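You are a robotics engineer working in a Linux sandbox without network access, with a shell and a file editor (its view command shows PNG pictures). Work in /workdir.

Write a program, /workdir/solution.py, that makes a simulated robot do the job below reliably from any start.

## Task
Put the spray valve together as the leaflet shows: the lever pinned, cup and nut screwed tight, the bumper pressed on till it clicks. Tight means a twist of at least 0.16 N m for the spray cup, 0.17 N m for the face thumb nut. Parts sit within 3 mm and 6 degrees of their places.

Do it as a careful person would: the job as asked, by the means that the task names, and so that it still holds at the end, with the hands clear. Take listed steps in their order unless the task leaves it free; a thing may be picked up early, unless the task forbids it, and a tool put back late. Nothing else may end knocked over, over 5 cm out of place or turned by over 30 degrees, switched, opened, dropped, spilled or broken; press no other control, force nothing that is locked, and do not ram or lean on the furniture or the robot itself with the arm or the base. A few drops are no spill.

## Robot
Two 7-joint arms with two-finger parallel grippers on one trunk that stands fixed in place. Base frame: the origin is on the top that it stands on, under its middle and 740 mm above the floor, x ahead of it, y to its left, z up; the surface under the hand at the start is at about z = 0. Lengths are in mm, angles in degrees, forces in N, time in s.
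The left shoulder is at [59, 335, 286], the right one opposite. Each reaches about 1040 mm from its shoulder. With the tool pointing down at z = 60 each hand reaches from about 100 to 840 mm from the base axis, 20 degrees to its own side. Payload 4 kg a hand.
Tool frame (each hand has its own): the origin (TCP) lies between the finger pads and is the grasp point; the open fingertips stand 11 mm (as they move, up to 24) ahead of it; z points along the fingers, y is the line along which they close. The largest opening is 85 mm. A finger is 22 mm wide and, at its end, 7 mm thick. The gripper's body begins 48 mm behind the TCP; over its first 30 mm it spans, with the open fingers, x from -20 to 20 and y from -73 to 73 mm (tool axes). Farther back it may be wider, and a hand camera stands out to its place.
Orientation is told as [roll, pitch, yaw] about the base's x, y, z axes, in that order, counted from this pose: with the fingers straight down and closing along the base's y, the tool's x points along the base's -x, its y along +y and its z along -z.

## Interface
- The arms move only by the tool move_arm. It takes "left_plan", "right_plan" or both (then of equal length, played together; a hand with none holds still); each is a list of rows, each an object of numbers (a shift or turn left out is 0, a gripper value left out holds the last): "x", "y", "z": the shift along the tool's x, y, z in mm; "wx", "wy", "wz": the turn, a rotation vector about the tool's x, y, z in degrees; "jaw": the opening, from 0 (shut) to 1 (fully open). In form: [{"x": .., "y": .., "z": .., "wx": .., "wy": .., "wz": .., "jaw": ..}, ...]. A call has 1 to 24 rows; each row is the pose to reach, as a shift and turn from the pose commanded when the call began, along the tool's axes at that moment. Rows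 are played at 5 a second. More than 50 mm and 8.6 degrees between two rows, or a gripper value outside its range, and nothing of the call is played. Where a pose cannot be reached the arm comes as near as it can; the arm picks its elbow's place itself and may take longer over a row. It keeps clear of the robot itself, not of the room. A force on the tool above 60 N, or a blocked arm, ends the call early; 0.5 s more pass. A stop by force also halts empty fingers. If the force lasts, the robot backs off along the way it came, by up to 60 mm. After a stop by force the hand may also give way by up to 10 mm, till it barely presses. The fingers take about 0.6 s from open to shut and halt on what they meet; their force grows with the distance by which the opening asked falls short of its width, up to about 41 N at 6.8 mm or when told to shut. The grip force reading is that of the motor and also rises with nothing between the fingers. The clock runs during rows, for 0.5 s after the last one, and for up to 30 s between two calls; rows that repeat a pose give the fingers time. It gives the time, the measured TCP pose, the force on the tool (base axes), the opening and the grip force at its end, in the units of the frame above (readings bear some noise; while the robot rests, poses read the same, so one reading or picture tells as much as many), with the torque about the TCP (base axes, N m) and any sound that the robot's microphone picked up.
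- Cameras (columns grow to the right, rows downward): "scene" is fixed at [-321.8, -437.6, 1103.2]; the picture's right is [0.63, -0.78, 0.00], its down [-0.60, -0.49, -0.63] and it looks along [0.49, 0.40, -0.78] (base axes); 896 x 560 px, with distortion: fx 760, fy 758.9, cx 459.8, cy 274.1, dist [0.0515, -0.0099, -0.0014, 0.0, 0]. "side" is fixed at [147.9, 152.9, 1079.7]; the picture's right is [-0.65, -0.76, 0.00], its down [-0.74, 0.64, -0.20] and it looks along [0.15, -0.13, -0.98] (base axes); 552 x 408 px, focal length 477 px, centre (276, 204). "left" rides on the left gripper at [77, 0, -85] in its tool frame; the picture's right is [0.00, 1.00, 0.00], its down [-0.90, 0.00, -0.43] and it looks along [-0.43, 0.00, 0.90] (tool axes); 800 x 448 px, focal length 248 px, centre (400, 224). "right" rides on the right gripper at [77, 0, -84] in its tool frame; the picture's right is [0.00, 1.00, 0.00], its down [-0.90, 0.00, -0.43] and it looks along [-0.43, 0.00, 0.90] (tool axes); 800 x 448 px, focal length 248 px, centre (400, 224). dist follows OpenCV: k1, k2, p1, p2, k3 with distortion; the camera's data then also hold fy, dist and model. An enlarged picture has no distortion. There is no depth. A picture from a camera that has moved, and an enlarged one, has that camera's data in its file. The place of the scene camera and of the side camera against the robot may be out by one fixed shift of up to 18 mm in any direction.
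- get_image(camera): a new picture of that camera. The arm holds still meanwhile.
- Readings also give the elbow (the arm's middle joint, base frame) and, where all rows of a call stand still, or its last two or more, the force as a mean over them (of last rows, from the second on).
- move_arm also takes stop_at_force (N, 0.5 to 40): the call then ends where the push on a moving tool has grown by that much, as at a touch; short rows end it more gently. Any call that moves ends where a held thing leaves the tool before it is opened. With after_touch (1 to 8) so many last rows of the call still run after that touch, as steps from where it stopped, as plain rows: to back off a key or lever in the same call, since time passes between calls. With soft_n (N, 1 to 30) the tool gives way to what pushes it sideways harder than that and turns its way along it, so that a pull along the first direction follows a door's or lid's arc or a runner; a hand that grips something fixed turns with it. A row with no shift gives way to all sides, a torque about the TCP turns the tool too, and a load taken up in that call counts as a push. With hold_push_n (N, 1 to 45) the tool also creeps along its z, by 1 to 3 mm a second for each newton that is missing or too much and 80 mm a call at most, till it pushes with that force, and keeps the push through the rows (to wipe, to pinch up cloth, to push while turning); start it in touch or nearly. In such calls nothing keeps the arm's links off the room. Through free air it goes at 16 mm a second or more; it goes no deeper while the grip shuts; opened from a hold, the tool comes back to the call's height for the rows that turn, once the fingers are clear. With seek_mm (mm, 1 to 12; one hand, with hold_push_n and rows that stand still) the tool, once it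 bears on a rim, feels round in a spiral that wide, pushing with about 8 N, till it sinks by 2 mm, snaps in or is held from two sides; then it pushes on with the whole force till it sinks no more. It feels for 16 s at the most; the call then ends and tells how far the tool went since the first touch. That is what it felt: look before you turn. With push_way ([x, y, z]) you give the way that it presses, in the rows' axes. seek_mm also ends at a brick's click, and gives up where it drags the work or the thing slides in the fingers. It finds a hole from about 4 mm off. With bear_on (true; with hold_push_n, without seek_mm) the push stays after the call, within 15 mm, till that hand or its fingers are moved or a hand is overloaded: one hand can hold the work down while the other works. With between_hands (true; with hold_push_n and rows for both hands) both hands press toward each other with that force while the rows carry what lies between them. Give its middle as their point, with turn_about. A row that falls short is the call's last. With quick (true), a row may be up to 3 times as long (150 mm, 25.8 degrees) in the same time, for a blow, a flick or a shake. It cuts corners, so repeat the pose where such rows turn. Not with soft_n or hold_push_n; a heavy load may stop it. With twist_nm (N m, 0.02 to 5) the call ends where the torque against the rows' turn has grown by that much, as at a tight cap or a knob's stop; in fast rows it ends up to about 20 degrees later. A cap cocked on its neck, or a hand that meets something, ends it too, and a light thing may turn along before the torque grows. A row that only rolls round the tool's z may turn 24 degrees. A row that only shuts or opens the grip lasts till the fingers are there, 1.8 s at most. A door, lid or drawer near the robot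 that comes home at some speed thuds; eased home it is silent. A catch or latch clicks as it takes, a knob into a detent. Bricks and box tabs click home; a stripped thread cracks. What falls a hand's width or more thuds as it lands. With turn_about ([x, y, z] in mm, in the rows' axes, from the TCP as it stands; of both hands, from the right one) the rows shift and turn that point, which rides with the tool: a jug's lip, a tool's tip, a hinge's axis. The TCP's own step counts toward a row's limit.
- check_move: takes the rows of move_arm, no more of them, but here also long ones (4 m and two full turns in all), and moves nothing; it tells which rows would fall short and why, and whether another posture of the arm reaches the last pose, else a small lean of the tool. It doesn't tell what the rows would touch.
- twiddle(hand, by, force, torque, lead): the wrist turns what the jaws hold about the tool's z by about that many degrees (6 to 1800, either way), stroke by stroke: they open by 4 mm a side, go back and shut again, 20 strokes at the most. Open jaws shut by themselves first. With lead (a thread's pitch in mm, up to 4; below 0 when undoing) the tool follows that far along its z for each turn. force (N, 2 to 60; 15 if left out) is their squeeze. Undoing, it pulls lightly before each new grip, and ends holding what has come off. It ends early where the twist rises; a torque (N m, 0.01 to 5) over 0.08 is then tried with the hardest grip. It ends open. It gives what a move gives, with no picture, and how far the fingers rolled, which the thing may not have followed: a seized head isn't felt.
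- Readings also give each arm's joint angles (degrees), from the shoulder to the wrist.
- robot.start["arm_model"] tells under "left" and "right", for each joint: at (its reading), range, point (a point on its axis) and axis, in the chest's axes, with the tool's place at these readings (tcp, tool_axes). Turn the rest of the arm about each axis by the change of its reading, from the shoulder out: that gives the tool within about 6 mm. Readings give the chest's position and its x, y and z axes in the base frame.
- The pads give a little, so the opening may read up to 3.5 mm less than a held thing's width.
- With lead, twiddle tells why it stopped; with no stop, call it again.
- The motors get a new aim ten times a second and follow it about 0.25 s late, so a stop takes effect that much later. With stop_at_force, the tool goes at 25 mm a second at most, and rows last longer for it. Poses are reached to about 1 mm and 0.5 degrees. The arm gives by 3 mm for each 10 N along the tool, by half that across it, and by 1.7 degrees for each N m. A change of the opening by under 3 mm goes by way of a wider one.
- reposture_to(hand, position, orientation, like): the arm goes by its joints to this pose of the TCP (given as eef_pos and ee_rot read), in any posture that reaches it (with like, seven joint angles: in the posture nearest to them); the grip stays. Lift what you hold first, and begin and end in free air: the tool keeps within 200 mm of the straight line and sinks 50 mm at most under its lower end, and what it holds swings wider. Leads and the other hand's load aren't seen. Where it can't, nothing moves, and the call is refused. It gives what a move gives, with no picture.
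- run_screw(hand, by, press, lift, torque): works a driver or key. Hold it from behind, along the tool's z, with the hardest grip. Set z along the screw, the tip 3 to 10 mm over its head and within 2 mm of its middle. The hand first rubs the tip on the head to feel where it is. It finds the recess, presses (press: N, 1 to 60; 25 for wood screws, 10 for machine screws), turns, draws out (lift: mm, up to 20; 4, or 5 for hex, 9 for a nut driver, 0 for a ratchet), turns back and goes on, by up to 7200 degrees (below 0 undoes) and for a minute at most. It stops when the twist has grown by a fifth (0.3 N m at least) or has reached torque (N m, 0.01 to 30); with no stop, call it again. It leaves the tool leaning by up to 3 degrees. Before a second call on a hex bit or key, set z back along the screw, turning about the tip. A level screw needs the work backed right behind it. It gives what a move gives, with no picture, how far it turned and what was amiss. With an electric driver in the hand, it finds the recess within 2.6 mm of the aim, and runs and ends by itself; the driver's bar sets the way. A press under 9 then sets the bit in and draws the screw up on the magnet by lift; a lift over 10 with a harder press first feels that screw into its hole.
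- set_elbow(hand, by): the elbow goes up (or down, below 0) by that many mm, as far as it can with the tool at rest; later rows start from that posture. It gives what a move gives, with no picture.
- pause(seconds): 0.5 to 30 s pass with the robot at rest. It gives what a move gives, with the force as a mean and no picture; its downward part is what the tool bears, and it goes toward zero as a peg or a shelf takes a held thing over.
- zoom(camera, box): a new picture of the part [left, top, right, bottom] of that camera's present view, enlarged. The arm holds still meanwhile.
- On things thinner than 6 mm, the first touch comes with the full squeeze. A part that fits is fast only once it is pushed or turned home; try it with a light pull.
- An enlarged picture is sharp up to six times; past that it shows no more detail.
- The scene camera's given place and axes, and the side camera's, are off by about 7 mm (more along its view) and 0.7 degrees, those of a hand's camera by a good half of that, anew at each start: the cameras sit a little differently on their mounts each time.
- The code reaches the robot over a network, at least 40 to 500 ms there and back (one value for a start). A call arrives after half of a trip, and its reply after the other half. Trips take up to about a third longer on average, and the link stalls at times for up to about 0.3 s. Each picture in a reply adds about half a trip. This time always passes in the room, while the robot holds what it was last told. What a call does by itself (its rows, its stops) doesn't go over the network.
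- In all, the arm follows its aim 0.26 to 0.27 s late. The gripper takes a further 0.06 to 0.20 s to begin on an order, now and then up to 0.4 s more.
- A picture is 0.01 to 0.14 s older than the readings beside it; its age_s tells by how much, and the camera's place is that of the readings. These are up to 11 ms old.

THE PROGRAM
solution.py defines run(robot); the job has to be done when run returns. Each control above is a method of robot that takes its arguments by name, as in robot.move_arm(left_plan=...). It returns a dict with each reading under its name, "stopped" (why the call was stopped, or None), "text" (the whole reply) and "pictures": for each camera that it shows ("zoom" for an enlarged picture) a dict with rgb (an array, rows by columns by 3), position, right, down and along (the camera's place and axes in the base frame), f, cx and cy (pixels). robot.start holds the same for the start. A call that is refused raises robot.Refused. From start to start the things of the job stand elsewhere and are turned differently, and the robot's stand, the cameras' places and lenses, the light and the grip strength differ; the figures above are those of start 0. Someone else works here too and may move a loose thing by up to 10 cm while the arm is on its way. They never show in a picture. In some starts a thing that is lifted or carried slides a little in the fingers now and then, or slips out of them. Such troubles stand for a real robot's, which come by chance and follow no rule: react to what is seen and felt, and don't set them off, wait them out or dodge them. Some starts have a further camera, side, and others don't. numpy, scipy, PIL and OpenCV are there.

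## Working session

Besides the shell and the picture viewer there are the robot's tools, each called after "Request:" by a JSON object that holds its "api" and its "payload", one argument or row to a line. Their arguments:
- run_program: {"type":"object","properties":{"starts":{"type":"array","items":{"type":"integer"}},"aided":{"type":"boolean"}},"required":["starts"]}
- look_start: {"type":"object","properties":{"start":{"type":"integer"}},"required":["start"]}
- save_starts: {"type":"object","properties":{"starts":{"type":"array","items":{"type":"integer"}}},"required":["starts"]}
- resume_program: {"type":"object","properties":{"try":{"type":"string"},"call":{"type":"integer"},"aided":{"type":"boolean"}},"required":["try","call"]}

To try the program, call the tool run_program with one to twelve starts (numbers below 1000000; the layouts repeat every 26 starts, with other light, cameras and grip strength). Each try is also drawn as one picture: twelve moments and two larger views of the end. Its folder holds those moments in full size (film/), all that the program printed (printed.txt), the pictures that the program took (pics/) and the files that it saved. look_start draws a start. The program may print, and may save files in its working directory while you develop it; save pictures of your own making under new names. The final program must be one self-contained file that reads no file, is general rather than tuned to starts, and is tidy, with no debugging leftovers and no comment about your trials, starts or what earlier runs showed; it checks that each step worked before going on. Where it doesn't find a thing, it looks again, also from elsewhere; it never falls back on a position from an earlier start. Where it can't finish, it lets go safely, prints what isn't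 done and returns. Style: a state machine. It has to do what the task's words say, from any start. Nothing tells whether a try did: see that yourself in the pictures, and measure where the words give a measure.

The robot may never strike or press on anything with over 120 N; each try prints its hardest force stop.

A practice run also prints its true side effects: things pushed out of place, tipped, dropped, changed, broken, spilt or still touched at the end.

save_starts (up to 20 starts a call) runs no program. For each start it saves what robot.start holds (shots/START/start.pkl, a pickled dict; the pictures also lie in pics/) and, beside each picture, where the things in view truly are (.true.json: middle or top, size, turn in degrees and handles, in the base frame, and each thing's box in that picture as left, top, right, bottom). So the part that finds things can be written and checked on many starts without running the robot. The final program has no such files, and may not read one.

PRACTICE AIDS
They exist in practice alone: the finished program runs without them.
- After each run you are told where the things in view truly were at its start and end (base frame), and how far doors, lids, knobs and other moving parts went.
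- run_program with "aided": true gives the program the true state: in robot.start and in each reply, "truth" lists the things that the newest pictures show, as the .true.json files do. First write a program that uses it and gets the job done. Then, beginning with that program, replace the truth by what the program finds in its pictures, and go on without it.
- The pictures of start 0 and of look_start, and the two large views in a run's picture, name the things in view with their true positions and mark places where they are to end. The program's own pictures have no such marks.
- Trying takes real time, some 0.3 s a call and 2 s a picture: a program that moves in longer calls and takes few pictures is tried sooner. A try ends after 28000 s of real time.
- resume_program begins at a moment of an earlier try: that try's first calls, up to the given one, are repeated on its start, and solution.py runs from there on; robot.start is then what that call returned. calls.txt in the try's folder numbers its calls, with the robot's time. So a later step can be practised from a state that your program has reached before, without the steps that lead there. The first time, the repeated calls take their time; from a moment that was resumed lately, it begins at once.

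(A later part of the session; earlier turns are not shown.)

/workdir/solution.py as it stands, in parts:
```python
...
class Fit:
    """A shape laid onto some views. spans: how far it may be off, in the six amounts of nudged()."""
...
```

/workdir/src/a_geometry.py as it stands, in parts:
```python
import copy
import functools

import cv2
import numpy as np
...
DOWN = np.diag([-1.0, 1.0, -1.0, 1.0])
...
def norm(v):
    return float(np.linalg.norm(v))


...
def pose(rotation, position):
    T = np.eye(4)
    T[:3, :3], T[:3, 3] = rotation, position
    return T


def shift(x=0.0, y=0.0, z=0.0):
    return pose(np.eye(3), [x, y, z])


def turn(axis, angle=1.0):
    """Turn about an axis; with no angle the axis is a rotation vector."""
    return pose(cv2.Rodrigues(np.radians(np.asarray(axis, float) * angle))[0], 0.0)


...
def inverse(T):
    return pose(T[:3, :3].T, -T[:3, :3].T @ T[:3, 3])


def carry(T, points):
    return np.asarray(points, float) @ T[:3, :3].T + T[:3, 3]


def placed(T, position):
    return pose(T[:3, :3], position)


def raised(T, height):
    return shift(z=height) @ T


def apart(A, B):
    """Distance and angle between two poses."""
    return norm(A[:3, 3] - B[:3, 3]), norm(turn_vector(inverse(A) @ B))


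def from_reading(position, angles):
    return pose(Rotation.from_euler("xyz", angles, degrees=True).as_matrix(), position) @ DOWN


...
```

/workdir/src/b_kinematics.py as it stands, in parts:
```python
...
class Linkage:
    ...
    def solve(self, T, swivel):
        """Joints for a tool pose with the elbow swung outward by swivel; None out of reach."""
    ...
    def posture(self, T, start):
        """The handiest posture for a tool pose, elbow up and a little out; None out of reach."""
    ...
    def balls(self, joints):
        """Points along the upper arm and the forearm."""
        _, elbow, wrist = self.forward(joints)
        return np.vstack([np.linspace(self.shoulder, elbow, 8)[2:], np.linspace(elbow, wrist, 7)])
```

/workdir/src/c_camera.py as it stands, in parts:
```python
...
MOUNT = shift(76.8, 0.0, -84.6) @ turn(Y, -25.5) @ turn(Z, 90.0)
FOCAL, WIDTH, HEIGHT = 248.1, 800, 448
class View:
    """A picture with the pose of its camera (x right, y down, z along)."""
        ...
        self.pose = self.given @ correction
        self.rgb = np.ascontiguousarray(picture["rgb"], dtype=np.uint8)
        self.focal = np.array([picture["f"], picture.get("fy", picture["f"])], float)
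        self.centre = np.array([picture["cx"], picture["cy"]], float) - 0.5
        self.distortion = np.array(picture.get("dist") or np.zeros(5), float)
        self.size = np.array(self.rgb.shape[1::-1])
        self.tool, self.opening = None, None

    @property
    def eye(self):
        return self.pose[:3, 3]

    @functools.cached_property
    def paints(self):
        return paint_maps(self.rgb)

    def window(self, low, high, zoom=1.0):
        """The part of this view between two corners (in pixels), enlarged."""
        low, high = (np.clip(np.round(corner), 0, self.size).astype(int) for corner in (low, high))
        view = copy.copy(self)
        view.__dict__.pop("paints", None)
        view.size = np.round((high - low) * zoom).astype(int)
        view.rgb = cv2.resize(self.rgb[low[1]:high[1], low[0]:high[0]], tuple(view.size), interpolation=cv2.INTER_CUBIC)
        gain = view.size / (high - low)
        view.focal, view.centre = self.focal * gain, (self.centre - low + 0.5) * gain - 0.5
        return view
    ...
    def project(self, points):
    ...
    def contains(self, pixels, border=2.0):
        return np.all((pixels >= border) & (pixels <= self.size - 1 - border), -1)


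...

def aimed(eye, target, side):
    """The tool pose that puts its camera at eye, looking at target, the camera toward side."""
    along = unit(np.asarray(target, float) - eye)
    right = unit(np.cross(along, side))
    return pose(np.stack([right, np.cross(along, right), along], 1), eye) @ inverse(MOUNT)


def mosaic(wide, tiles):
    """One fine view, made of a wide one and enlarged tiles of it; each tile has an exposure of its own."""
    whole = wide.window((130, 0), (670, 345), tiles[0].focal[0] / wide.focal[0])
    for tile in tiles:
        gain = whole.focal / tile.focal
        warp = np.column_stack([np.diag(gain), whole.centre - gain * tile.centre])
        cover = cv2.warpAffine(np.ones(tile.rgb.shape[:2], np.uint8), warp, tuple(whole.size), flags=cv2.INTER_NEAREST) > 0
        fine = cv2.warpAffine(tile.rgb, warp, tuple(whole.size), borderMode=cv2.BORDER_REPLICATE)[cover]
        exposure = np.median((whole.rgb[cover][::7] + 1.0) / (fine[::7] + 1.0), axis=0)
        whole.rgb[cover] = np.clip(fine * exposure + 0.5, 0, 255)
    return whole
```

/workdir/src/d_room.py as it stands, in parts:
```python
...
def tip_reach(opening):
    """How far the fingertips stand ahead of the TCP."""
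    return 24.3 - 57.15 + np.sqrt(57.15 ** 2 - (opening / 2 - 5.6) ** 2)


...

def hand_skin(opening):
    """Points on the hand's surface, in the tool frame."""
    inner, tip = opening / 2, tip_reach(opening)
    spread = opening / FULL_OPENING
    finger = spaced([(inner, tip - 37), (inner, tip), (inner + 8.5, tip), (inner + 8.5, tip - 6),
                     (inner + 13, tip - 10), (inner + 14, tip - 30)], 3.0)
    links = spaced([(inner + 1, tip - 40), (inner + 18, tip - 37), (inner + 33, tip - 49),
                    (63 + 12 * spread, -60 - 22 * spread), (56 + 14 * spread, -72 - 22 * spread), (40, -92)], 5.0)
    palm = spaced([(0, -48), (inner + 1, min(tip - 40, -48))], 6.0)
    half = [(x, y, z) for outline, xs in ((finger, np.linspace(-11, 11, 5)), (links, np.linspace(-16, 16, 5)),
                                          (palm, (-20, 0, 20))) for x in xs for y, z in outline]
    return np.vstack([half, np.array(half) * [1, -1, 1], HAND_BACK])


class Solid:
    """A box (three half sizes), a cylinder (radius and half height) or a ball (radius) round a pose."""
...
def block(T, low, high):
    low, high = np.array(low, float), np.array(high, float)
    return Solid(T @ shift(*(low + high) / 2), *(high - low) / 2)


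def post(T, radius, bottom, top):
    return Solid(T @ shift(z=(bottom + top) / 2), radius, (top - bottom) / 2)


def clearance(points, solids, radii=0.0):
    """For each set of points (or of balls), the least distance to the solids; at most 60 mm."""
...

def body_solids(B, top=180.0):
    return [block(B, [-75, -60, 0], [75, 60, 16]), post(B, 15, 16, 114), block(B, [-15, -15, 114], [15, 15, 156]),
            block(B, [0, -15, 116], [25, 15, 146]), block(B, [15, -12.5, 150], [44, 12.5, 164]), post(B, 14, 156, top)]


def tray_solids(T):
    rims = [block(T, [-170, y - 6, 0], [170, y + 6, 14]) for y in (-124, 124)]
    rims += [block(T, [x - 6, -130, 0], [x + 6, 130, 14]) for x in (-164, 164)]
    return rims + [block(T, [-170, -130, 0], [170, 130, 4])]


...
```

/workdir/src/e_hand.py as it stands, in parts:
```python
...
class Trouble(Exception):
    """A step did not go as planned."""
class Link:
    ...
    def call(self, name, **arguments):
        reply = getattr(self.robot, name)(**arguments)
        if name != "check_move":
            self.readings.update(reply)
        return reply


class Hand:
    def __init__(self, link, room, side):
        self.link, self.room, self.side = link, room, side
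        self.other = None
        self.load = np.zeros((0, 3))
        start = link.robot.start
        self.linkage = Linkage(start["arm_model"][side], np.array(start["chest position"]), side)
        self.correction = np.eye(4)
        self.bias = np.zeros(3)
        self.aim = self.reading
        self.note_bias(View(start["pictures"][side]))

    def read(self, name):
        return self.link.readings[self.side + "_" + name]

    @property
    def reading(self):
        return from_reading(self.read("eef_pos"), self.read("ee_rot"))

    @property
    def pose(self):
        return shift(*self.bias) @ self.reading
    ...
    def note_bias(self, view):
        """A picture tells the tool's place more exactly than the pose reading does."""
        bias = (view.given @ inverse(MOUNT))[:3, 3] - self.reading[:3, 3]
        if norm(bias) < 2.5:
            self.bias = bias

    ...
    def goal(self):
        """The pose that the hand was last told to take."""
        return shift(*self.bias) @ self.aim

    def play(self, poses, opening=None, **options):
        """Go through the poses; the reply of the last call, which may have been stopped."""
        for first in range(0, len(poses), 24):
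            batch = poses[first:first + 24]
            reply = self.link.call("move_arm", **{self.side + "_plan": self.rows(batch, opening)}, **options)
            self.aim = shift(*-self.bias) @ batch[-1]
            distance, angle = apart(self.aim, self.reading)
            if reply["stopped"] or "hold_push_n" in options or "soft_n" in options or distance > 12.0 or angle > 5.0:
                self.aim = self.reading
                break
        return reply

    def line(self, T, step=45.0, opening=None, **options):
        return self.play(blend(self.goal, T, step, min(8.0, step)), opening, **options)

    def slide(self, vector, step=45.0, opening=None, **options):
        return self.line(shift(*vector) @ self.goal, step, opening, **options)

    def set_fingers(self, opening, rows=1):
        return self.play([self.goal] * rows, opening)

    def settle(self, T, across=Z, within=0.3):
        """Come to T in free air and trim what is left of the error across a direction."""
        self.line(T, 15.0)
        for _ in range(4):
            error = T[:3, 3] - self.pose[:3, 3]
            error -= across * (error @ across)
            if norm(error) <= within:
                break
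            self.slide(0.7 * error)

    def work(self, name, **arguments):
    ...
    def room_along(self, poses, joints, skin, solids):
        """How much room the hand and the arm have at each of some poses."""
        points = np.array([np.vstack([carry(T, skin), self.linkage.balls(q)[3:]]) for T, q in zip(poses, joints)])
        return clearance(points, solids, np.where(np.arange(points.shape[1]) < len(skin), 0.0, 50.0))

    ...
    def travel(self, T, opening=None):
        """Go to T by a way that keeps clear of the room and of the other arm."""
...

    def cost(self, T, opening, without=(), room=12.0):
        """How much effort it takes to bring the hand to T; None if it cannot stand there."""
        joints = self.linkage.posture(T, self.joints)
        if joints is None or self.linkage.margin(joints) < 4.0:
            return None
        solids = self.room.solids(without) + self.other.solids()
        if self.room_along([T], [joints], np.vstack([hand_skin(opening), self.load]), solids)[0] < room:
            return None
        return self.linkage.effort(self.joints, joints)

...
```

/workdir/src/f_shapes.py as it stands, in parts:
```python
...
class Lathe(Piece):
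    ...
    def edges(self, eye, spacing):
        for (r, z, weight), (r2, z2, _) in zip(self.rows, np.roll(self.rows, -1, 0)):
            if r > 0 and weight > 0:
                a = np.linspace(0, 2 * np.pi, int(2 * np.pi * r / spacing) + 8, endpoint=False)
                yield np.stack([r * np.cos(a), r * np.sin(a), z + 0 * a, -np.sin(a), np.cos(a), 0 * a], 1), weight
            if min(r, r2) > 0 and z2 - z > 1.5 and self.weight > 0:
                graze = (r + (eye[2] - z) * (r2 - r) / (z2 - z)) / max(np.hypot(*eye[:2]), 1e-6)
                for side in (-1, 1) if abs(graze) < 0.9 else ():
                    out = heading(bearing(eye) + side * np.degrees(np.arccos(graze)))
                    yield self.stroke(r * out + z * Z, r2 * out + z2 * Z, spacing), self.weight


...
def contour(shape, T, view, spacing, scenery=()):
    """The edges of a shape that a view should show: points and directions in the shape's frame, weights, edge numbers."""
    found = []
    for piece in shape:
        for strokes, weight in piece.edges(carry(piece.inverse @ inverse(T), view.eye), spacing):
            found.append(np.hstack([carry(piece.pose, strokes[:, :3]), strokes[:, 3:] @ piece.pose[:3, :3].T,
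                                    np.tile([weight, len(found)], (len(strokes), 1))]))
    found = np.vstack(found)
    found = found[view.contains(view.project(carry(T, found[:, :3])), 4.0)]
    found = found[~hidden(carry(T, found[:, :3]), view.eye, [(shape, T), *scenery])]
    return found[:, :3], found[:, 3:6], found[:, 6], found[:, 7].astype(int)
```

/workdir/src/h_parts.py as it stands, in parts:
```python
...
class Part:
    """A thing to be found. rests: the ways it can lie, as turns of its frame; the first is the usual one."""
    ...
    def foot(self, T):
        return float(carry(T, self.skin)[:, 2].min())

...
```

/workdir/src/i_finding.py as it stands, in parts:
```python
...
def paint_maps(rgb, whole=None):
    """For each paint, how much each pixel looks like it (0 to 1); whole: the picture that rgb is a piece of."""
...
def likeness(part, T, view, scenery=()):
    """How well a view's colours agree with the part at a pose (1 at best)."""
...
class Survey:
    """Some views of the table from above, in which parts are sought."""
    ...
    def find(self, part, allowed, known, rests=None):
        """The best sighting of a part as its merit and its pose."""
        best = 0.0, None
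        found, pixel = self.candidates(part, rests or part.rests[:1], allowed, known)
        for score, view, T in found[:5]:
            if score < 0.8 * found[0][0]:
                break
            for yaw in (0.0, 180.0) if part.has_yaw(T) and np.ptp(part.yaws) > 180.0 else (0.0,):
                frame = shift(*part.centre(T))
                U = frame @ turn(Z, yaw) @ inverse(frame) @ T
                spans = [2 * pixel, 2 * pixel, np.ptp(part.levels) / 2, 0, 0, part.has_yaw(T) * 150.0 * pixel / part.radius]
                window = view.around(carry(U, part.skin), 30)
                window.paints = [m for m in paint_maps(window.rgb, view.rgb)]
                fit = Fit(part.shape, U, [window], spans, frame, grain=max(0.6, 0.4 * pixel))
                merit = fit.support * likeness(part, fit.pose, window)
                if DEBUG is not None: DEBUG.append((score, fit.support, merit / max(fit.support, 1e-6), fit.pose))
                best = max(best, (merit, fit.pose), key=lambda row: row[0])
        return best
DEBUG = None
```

```bash
cd /workdir; python - <<'E'
import re
def sub(f,a,b,n=1):
    s=open(f).read(); assert a in s,(f,a); open(f,'w').write(s.replace(a,b) if n==0 else s.replace(a,b,n))
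sub('src/f_shapes.py',"            if r > 0 and weight > 0:\n","            if r > 0:\n")
sub('src/f_shapes.py',"    found = found[view.contains(view.project(carry(T, found[:, :3])), 4.0)]","    found = found[(found[:, 6] > 0) & view.contains(view.project(carry(T, found[:, :3])), 4.0)]")
sub('src/a_geometry.py','''def from_reading(''','''def mirrored(T):
    """The mirror image of a pose in the plane y = 0."""
    return T * np.outer([1, -1, 1, 1], [1, -1, 1, 1])


def pointing(camera, lean=0.0):
    """The tool pointing down, its camera toward a bearing; lean tips the fingers that way too."""
    return turn(Z, camera + 180.0) @ DOWN @ turn(Y, lean)


def reaching(T, own_point, point):
    """T shifted so that a point of its own frame comes to lie at point."""
    return placed(T, np.asarray(point, float) - T[:3, :3] @ np.asarray(own_point, float))


def about(frame, T):
    """The motion T, given in the axes of frame, as one in the outer axes."""
    return frame @ T @ inverse(frame)


def from_reading(''')
s=open('src/d_room.py').read()
s=s[:s.index("def body_solids")]+s[s.index("def tray_solids"):]
s=s.replace("[block(T, [-170, y - 6, 0], [170, y + 6, 14]) for y in (-124, 124)]","[block(T, [-170, y - 5, 0], [170, y + 5, 14]) for y in (-125, 125)]").replace("[block(T, [x - 6, -130, 0], [x + 6, 130, 14]) for x in (-164, 164)]","[block(T, [x - 5, -130, 0], [x + 5, 130, 14]) for x in (-165, 165)]")
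open('src/d_room.py','w').write(s)

f='src/e_hand.py'
sub(f,'''        self.load = np.zeros((0, 3))
''','''        self.part, self.held, self.width = None, np.eye(4), 0.0
''')
sub(f,'''        self.aim = self.reading
        self.note_bias(View(start["pictures"][side]))
''','''        self.aim = self.reading
        self.note_bias(View(start["pictures"][side]))
        self.park = placed(pointing(0.0), self.linkage.shoulder + [300.0, 160.0 * self.linkage.out, 90.0])
''')
sub(f,'''    @property
    def force(self):
        return np.array(self.read("contact_force"), float)
''','''    @property
    def load(self):
        """Points on what the hand holds, in the tool frame."""
        return carry(self.held, self.part.skin[::5]) if self.part else np.zeros((0, 3))

    def check_hold(self, reply):
        if self.part and ("left the tool" in (reply["stopped"] or "") or self.opening < self.width - 4.0):
            name, self.part = self.part.name, None
            raise Trouble("the %s has left the fingers" % name)
''')
sub(f,'''            if reply["stopped"] or "hold_push_n" in options or "soft_n" in options or distance > 12.0 or angle > 5.0:
                self.aim = self.reading
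                break
        return reply
''','''            ended = reply["stopped"] or distance > 12.0 or angle > 5.0
            if ended or "hold_push_n" in options:
                self.aim = self.reading
            self.check_hold(reply)
            if ended:
                break
        return reply
''')
sub(f,'''    def settle(self, T, across=Z, within=0.3):
        """Come to T in free air and trim what is left of the error across a direction."""
        self.line(T, 15.0)
        for _ in range(4):
            error = T[:3, 3] - self.pose[:3, 3]
            error -= across * (error @ across)
            if norm(error) <= within:
                break
            self.slide(0.7 * error)
''','''    def approach(self, T, step=12.0, force=6.0):
        """Go straight to T, which should be free of all touch."""
        if self.line(T, step, stop_at_force=force)["stopped"] or apart(self.pose, T)[0] > 5.0:
            raise Trouble("the %s hand met something on its way" % self.side)

    def trim(self, T, across=np.zeros(3), within=0.35):
        """Take out what is left of the error at T, all of it or that across a direction."""
        for _ in range(3):
            error = T[:3, 3] - self.pose[:3, 3]
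            error -= across * (error @ across)
            if norm(error) <= within:
                break
            self.slide(0.8 * error)

    def press(self, way, force, **options):
        """Creep along a way (in the base frame) until the tool pushes with that force."""
        return self.play([self.goal] * 5, hold_push_n=force, push_way=[float(v) for v in way @ self.goal[:3, :3]], **options)

    def release(self, opening):
        """Open the fingers where the hand truly is."""
        self.part = None
        self.set_fingers(opening, 2)
''')
sub(f,'''        self.aim = self.reading
        return reply

    def solids(self):
        """This arm and hand, as an obstacle to the other."""
        T = self.pose
        return [*(Solid(shift(*centre), 62.0) for centre in self.linkage.balls(self.joints)), post(T, 55, -350, -165),
                block(T, [-55, -60, -170], [97, 60, -80]), block(T, [-20, -75, -80], [20, 75, -15]),
                block(T, [-11, -self.opening / 2 - 14, -15], [11, self.opening / 2 + 14, 24])]
''','''        self.aim = self.reading
        self.check_hold(reply)
        return reply

    def solids(self, parked=False):
        """This arm and hand, as an obstacle to the other."""
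        T, joints = (self.park, self.linkage.solve(self.park, 15.0)) if parked else (self.pose, self.joints)
        return [*(Solid(shift(*centre), 62.0) for centre in self.linkage.balls(joints)), post(T, 55, -350, -165),
                block(T, [-55, -60, -170], [97, 60, -80]), block(T, [-20, -75, -80], [20, 75, -15]),
                block(T, [-11, -self.opening / 2 - 14, -15], [11, self.opening / 2 + 14, 24]),
                *(self.part.solids(T @ self.held) if self.part else ())]
''')
s=open(f).read()
s=s[:s.index("    def cost(self")]+'''    def make_way(self):
        if apart(self.pose, self.park)[0] > 20.0:
            self.travel(self.park)

    def cost(self, poses, opening, solids, room=8.0):
        """The effort of going through some poses; None if the arm cannot, or has too little room behind the fingers."""
        postures = [self.linkage.posture(poses[0], self.joints)]
        for T in poses[1:]:
            if postures[-1] is not None:
                postures.append(self.linkage.posture(T, postures[-1]))
        if postures[-1] is None or np.abs(np.diff(postures, axis=0)).max(initial=0.0) > 100.0:
            return None
        margin = min(self.linkage.margin(joints) for joints in postures)
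        skin = hand_skin(opening)
        if margin < 4.0 or self.room_along(poses, postures, skin[skin[:, 2] < -30.0], solids).min() < room:
            return None
        return 0.15 * np.abs(postures[0] - self.joints).max() + 3.0 * max(0.0, 22.0 - margin)

    # -- looking

    def zoom(self, box):
        """An enlarged picture of this hand's camera, taken at rest; a whole one without a box."""
        for _ in range(4):
            before = self.reading
            if box is None:
                picture = self.link.call("get_image", camera=self.side)["pictures"][self.side]
            else:
                picture = self.link.call("zoom", camera=self.side, box=[int(round(v)) for v in box])["pictures"]["zoom"]
            if np.dot(apart(before, self.reading), [1.0, 2.0]) < 0.6:
                break
        view = View(picture, self.correction)
        self.note_bias(view)
        view.tool, view.opening = view.given @ inverse(MOUNT), self.opening
        return view

    def look(self, points, margin=6.0):
        """A picture enlarged to hold some points and a margin round them."""
        c = carry(inverse(self.pose @ MOUNT @ self.correction), points)
        depths, middle = np.maximum(c[:, 2:], 20.0), np.array([WIDTH, HEIGHT]) / 2
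        low, high = (FOCAL * (c[:, :2] - margin) / depths).min(0), (FOCAL * (c[:, :2] + margin) / depths).max(0)
        half = middle * np.clip(((high - low) / 2 / middle).max(), 1 / 6, 1.0)
        centre = np.clip(middle + (low + high) / 2, half, 2 * middle - half)
        return self.zoom([*(centre - half), *(centre + half)])

    def overlook(self):
        """A fine view of all that lies under the hand."""
        return mosaic(self.zoom(None), [self.zoom([u, v, u + 240, v + 135]) for u in (160, 400) for v in (0, 130)])
'''
open(f,'w').write(s)
sub('src/d_room.py','def hand_skin(opening):','@functools.lru_cache(maxsize=64)\ndef hand_skin(opening):')
s=open('src/c_camera.py').read()
s=s[:s.index("def aimed(")]+s[s.index("def mosaic("):]
open('src/c_camera.py','w').write(s)
E
cat > src/j_grips.py <<'E'


# ------------------------------------------------------------------- grips
# A grip is (penalty, the part's pose, the tool's pose in the part's frame, the opening to come with).

WIDTHS = {BODY: 29.9, RING: 6.5, CARTRIDGE: 21.0, PIN: 15.6, LEVER: 9.9, STRAINER: 13.2, RESTRICTOR: 12.8, CUP: 53.3,
          GASKET: 38.8, FACE: 39.5, NUT: 24.3, BUMPER: 58.7}
# Where the fingertips stand above the foot of a round part, and how much higher they may.
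TIP_HEIGHTS = {STRAINER: (7.5, 1.5), RESTRICTOR: (4.5, 1.0), CUP: (8.0, 2.5), GASKET: (2.3, 0.0), FACE: (6.0, 1.0),
               NUT: (6.5, 4.0), BUMPER: (7.0, 6.0)}
# What a part lies on in its tray, as corners of blocks round its middle.
CRADLES = {RING: [([-48, y - 3.5, 0], [48, y + 3.5, 12]) for y in (-18, 18)],
           GASKET: [([-27, y - 3, 0], [27, y + 3, 12]) for y in (-12, 12)],
           LEVER: [([x - 4, -30, 0], [x + 4, 30, 12]) for x in (-42, 38)],
           PIN: [([-30, -13, 0], [20, 13, 18])], CARTRIDGE: [([-8, -11, 0], [14, 11, 20])]}


def tip(part, x=0.0):
    """A point of the fingers' front edge while they hold a part."""
    return np.array([x, 0.0, tip_reach(WIDTHS[part])])


RING_GRIP = reaching(pointing(180.0, 45.0), tip(RING, -11.0), [0.0, 39.0, -8.3])
CARTRIDGE_GRIP = reaching(pointing(0.0, 35.0), tip(CARTRIDGE), [-12.0, 0.0, -6.0])
PIN_GRIP = reaching(pointing(0.0), tip(PIN), [-8.0, 0.0, -5.5])
LEVER_GRIPS = [turn(X, 90.0 - 90.0 * side) @ reaching(pointing(4.5 * side), tip(LEVER), [-37.5, -10.8 * side, -6.0])
               for side in (1, -1)]
BODY_GRIPS = [placed(pointing(camera), 150.0 * Z) for camera in (0.0, 180.0)]


def working_grips(part, T):
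    """The grips with which a part that lies so can be put straight into its place."""
    width = WIDTHS[part]
    if part is BODY:
        return [(0.0, T, Q, width + 25.0) for Q in BODY_GRIPS]
    if part is LEVER:
        side = int(T[2, 2] < 0)
        return [(15.0 * lift + penalty, T, raised(LEVER_GRIPS[side], lift * (1 - 2 * side)), width + gap)
                for lift in (0.0, 2.0, 4.0) for gap, penalty in ((14.0, 0.0), (7.0, 30.0))]
    if part.round_about is X:
        Q, lifts = (PIN_GRIP, (0.0, 1.5, 3.0)) if part is PIN else (CARTRIDGE_GRIP, (0.0, 2.0, 3.5, 5.0))
        return [(15.0 * lift + penalty, T, raised(Q, lift), width + gap)
                for lift in lifts for gap, penalty in ((13.0, 0.0), (7.0, 30.0))]
    if T[2, 2] < 0.9:
        return []
    if part is RING:
        return [(15.0 * lift, T @ turn(Z, yaw), raised(Q, lift), width + 7.5) for yaw in range(0, 360, 10)
                for Q in (RING_GRIP, mirrored(RING_GRIP)) for lift in (0.0, 2.0)]
    height, spare = TIP_HEIGHTS[part]
    return [(15.0 * lift + 10.0 * abs(aside) + penalty, T @ turn(Z, yaw),
             reaching(pointing(0.0), tip(part, aside), (height + lift) * Z), width + gap)
            for yaw in range(0, 360, 10) for lift in np.unique([0.0, spare / 2, spare])
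            for aside in ((0.0, -3.5, 3.5, -7.0, 7.0) if width < 20.0 else (0.0,)) for gap, penalty in ((16.0, 0.0), (7.0, 30.0))]


def moving_grips(part, T):
    """Further grips, which will do for moving a part to a better place."""
    grips = working_grips(part, T)
    if part in TIP_HEIGHTS and T[2, 2] > 0.9:
        height = min(TIP_HEIGHTS[part][0], 0.25 * part.high[2])
        for yaw, lean, lift in itertools.product(range(0, 360, 15), (15, -15, 30, -30, 45, -45), (0.0, 3.0)):
            corner = -11.0 * lean / 45.0
            rise = (11.0 - abs(corner)) * np.sin(np.radians(abs(lean)))
            grips.append((2.0 * abs(lean) + 15.0 * lift, T @ turn(Z, yaw),
                          reaching(pointing(0.0, lean), tip(part, corner), (height + rise + lift) * Z), WIDTHS[part] + 12.0))
    return grips
E
cat > src/k_bench.py <<'E'


# --------------------------------------------------------------- the bench

LOOSE = (RING, LEVER, BUMPER, CUP, GASKET, FACE, CARTRIDGE, PIN, NUT, RESTRICTOR, STRAINER)
HEAD = Part("valve head", BODY.shape[1:])
# Where the left hand looks from (x, y, z and its camera's bearing), in turn; the right one mirrors it.
STATIONS = ((300, 230, 470, 180), (400, 120, 430, 0), (200, 90, 380, -50), (480, 440, 440, 180), (290, 560, 400, 10))
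SURE, DOUBTFUL = 0.3, 0.17


class Sighting:
    """A part laid onto some views, and how well it fits them."""

    def __init__(self, part, T, views, spans, frame=None, scenery=()):
        frame = shift(*part.centre(T)) if frame is None else frame
        fit = Fit(part.shape, T, views, spans, frame, scenery, np.clip(part.radius / 110.0, 0.25, 0.5))
        self.pose, self.support = fit.pose, fit.support
        self.merit = fit.support * np.mean([likeness(part, fit.pose, view, scenery) for view in views])


class Bench:
    """What is known of the things on the table."""

    def __init__(self, room, hands):
        self.room, self.hands = room, hands
        self.fixtures, self.places, self.fitted, self.mistakes = [], {}, {}, []

    @property
    def body(self):
        return self.places[BODY]

    def assembly(self):
        """The body and the parts on it, each with its pose."""
        return [(BODY, self.body), *((part, self.body @ T) for part, T in self.fitted.items())]

    def in_hand(self):
        return [(hand.part, hand.pose @ hand.held) for hand in self.hands if hand.part]

    def scenery(self, *without):
        """What may hide a part near the body."""
        return [(part.shape, T) for part, T in self.assembly() + self.in_hand() if part not in without]

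    def note(self, part, T):
        self.places[part] = T
        things = self.assembly() if part is BODY else [(part, T)]
        self.room.things[part.name] = [solid for thing, U in things for solid in thing.solids(U)]

    def forget(self, part):
        self.places.pop(part, None)
        self.room.things.pop(part.name, None)

    def note_fitted(self, part, T):
        self.forget(part)
        self.fitted[part] = T
        self.note(BODY, self.body)

    def tray_under(self, point):
        return next((T for part, T in self.fixtures if part is TRAY and np.all(np.abs(carry(inverse(T), point)[:2]) < [168, 128])), None)

    def note_cradle(self, part, T):
        tray = self.tray_under(T[:3, 3])
        if part in CRADLES and tray is not None and part.foot(T) > 7.0:
            frame = placed(tray if part.round_about is Z else T, T[:3, 3] * [1, 1, 0])
            self.room.things[part.name + " cradle"] = [block(frame, low, high) for low, high in CRADLES[part]]

    # -- the whole table

    def views_from(self, station):
        views = []
        for hand in self.hands:
            T = placed(pointing(station[3]), station[:3])
            try:
                if station[1] < 200:
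                    hand.other.make_way()
                hand.travel(T if hand.side == "left" else mirrored(T))
                views.append(hand.overlook())
            except Trouble as trouble:
                print(trouble)
        return views

    def find_fixtures(self, survey):
        for part, solids in ((LEAFLET, leaflet_solids), (TRAY, tray_solids), (TRAY, tray_solids)):
            if sum(other is part for other, _ in self.fixtures) < (2 if part is TRAY else 1):
                merit, T, _ = survey.find(part, self.within_reach, self.fixtures)
                if merit > 0.25:
                    self.fixtures.append((part, placed(T, T[:3, 3] * [1, 1, 0])))
                    self.room.things["%s %d" % (part.name, len(self.fixtures))] = solids(self.fixtures[-1][1])
        return len(self.fixtures) == 3

    @staticmethod
    def within_reach(places):
        return (places[:, 0] > -150.0) & (np.hypot(places[:, 0], places[:, 1]) < 900.0)

    def find_part(self, survey, part, known):
        """The merit and the pose of a part's best sighting, set onto what it lies on."""
        def allowed(places):
            wrong = [np.linalg.norm(places[:, :2] - spot[:2], axis=1) < 6.0 for other, spot in self.mistakes if other is part]
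            return self.within_reach(places) & (np.sum(wrong, axis=0) < 2)

        best = survey.find(part, allowed, known)
        if len(part.rests) > 1 and best[0] < 0.5:
            best = max(best, survey.find(part, allowed, known, part.rests[1:]), key=lambda row: row[0] - 0.05 * (row is not best))
        merit, T, view = best
        if T is None:
            return merit, T
        on_tray = part is not BODY and self.tray_under(T[:3, 3]) is not None
        sight = part.centre(T) - view.eye
        return merit, shift(*sight / sight[2] * ((part.levels[1] if on_tray else 0.0) - part.foot(T))) @ T

    def survey(self, needed):
        """Find all that lies about anew, from further stations too until the needed parts are found."""
        held = [part for part, _ in self.in_hand()]
        merits = {part: 0.0 for part in (BODY, *LOOSE) if part not in self.fitted and part not in held}
        for station in STATIONS:
            survey = Survey(self.views_from(station))
            complete = self.find_fixtures(survey)
            for part in [part for part, merit in merits.items() if merit < SURE]:
                known = self.fixtures + self.in_hand() + (self.assembly() if merits.get(BODY, 0.0) >= SURE else [])
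                known += [(other, self.places[other]) for other in LOOSE if merits.get(other, 0.0) >= SURE]
                merit, T = self.find_part(survey, part, known)
                if merit > max(merits[part], DOUBTFUL):
                    merits[part] = merit
                    self.note(part, T)
            if complete and all(merits.get(part, 1.0) >= SURE for part in needed):
                break
        for part in [part for part, merit in merits.items() if merit == 0.0]:
            self.forget(part)

    def free_spots(self, radius, without=()):
        """Places on the bare table with that much room round them, and the room that they have."""
        spots = np.array([(x, y, 8.0) for x in range(160, 601, 15) for y in range(-390, 391, 15)])
        rooms = clearance(spots[:, None], self.room.solids(("table", *without)), radius)
        return spots[rooms > 0] * [1, 1, 0], rooms[rooms > 0]

    # -- close up

    def sight(self, part, T, views, spans, frame=None, scenery=(), least=DOUBTFUL):
        sighting = Sighting(part, T, views, spans, frame, scenery)
        if sighting.merit < least:
            raise Trouble("the %s is not seen where it should be" % part.name)
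        return sighting.pose

    def sight_valve(self, views, top=HEAD, reach=4.0):
        """Set the body's place right by the look of its head, or of a part that is fast on it."""
        T = self.body @ self.fitted.get(top, np.eye(4))
        seen = self.sight(top, T, views, [reach, reach, 0, 0, 0, 3.0 * (top is HEAD)], shift(*self.body[:3, 3] + 160.0 * Z),
                          self.scenery(BODY if top is HEAD else top))
        self.note(BODY, seen @ inverse(T) @ self.body)

    def sight_held(self, hand, views):
        """Set right how the part lies in the fingers, in which it may have slid or turned."""
        part, T = hand.part, hand.pose @ hand.held
        frame, scenery = hand.pose @ shift(*tip(part) - 5.0 * Z), self.scenery(part) if BODY in self.places else ()
        swing_span = min(2.0, 90.0 / part.radius)
        best = Sighting(part, T, views, [0.7, 0.5, 0.7, 1.0, swing_span, 1.0], frame, scenery)
        for pitches, gain in (((0.0,), 1.1), ((-10.0, 10.0, -22.0, 22.0), 1.15)):
            for pitch in pitches:
                wide = Sighting(part, about(frame, turn(Y, pitch)) @ T, views, [5, 1, 5, 2, 6, 2], frame, scenery)
                best = wide if wide.merit > gain * best.merit else best
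            if best.merit > 0.35:
                break
        if best.merit < DOUBTFUL:
            raise Trouble("the %s is not seen in the fingers" % part.name)
        hand.held = inverse(hand.pose) @ best.pose
E
python - <<'E'
def sub(f,a,b):
    s=open(f).read(); assert a in s,(f,a); open(f,'w').write(s.replace(a,b,1))
sub('/workdir/src/a_geometry.py','import functools\n','import functools\nimport itertools\n')
f='/workdir/src/i_finding.py'
sub(f,'"""The best sighting of a part as its merit and its pose."""\n        best = 0.0, None','"""The best sighting of a part: its merit, its pose and the view."""\n        best = 0.0, None, None')
sub(f,'(merit, fit.pose), key','(merit, fit.pose, view), key')
sub(f,'window.paints = [m for m in paint_maps(window.rgb, view.rgb)]','window.paints = paint_maps(window.rgb, view.rgb)')
sub(f,"                if DEBUG is not None: DEBUG.append((score, fit.support, merit / max(fit.support, 1e-6), fit.pose))\n","")
sub(f,"DEBUG = None\n","")
sub(f,"U = frame @ turn(Z, yaw) @ inverse(frame) @ T","U = about(frame, turn(Z, yaw)) @ T")
E
```

```text
(no output)
```

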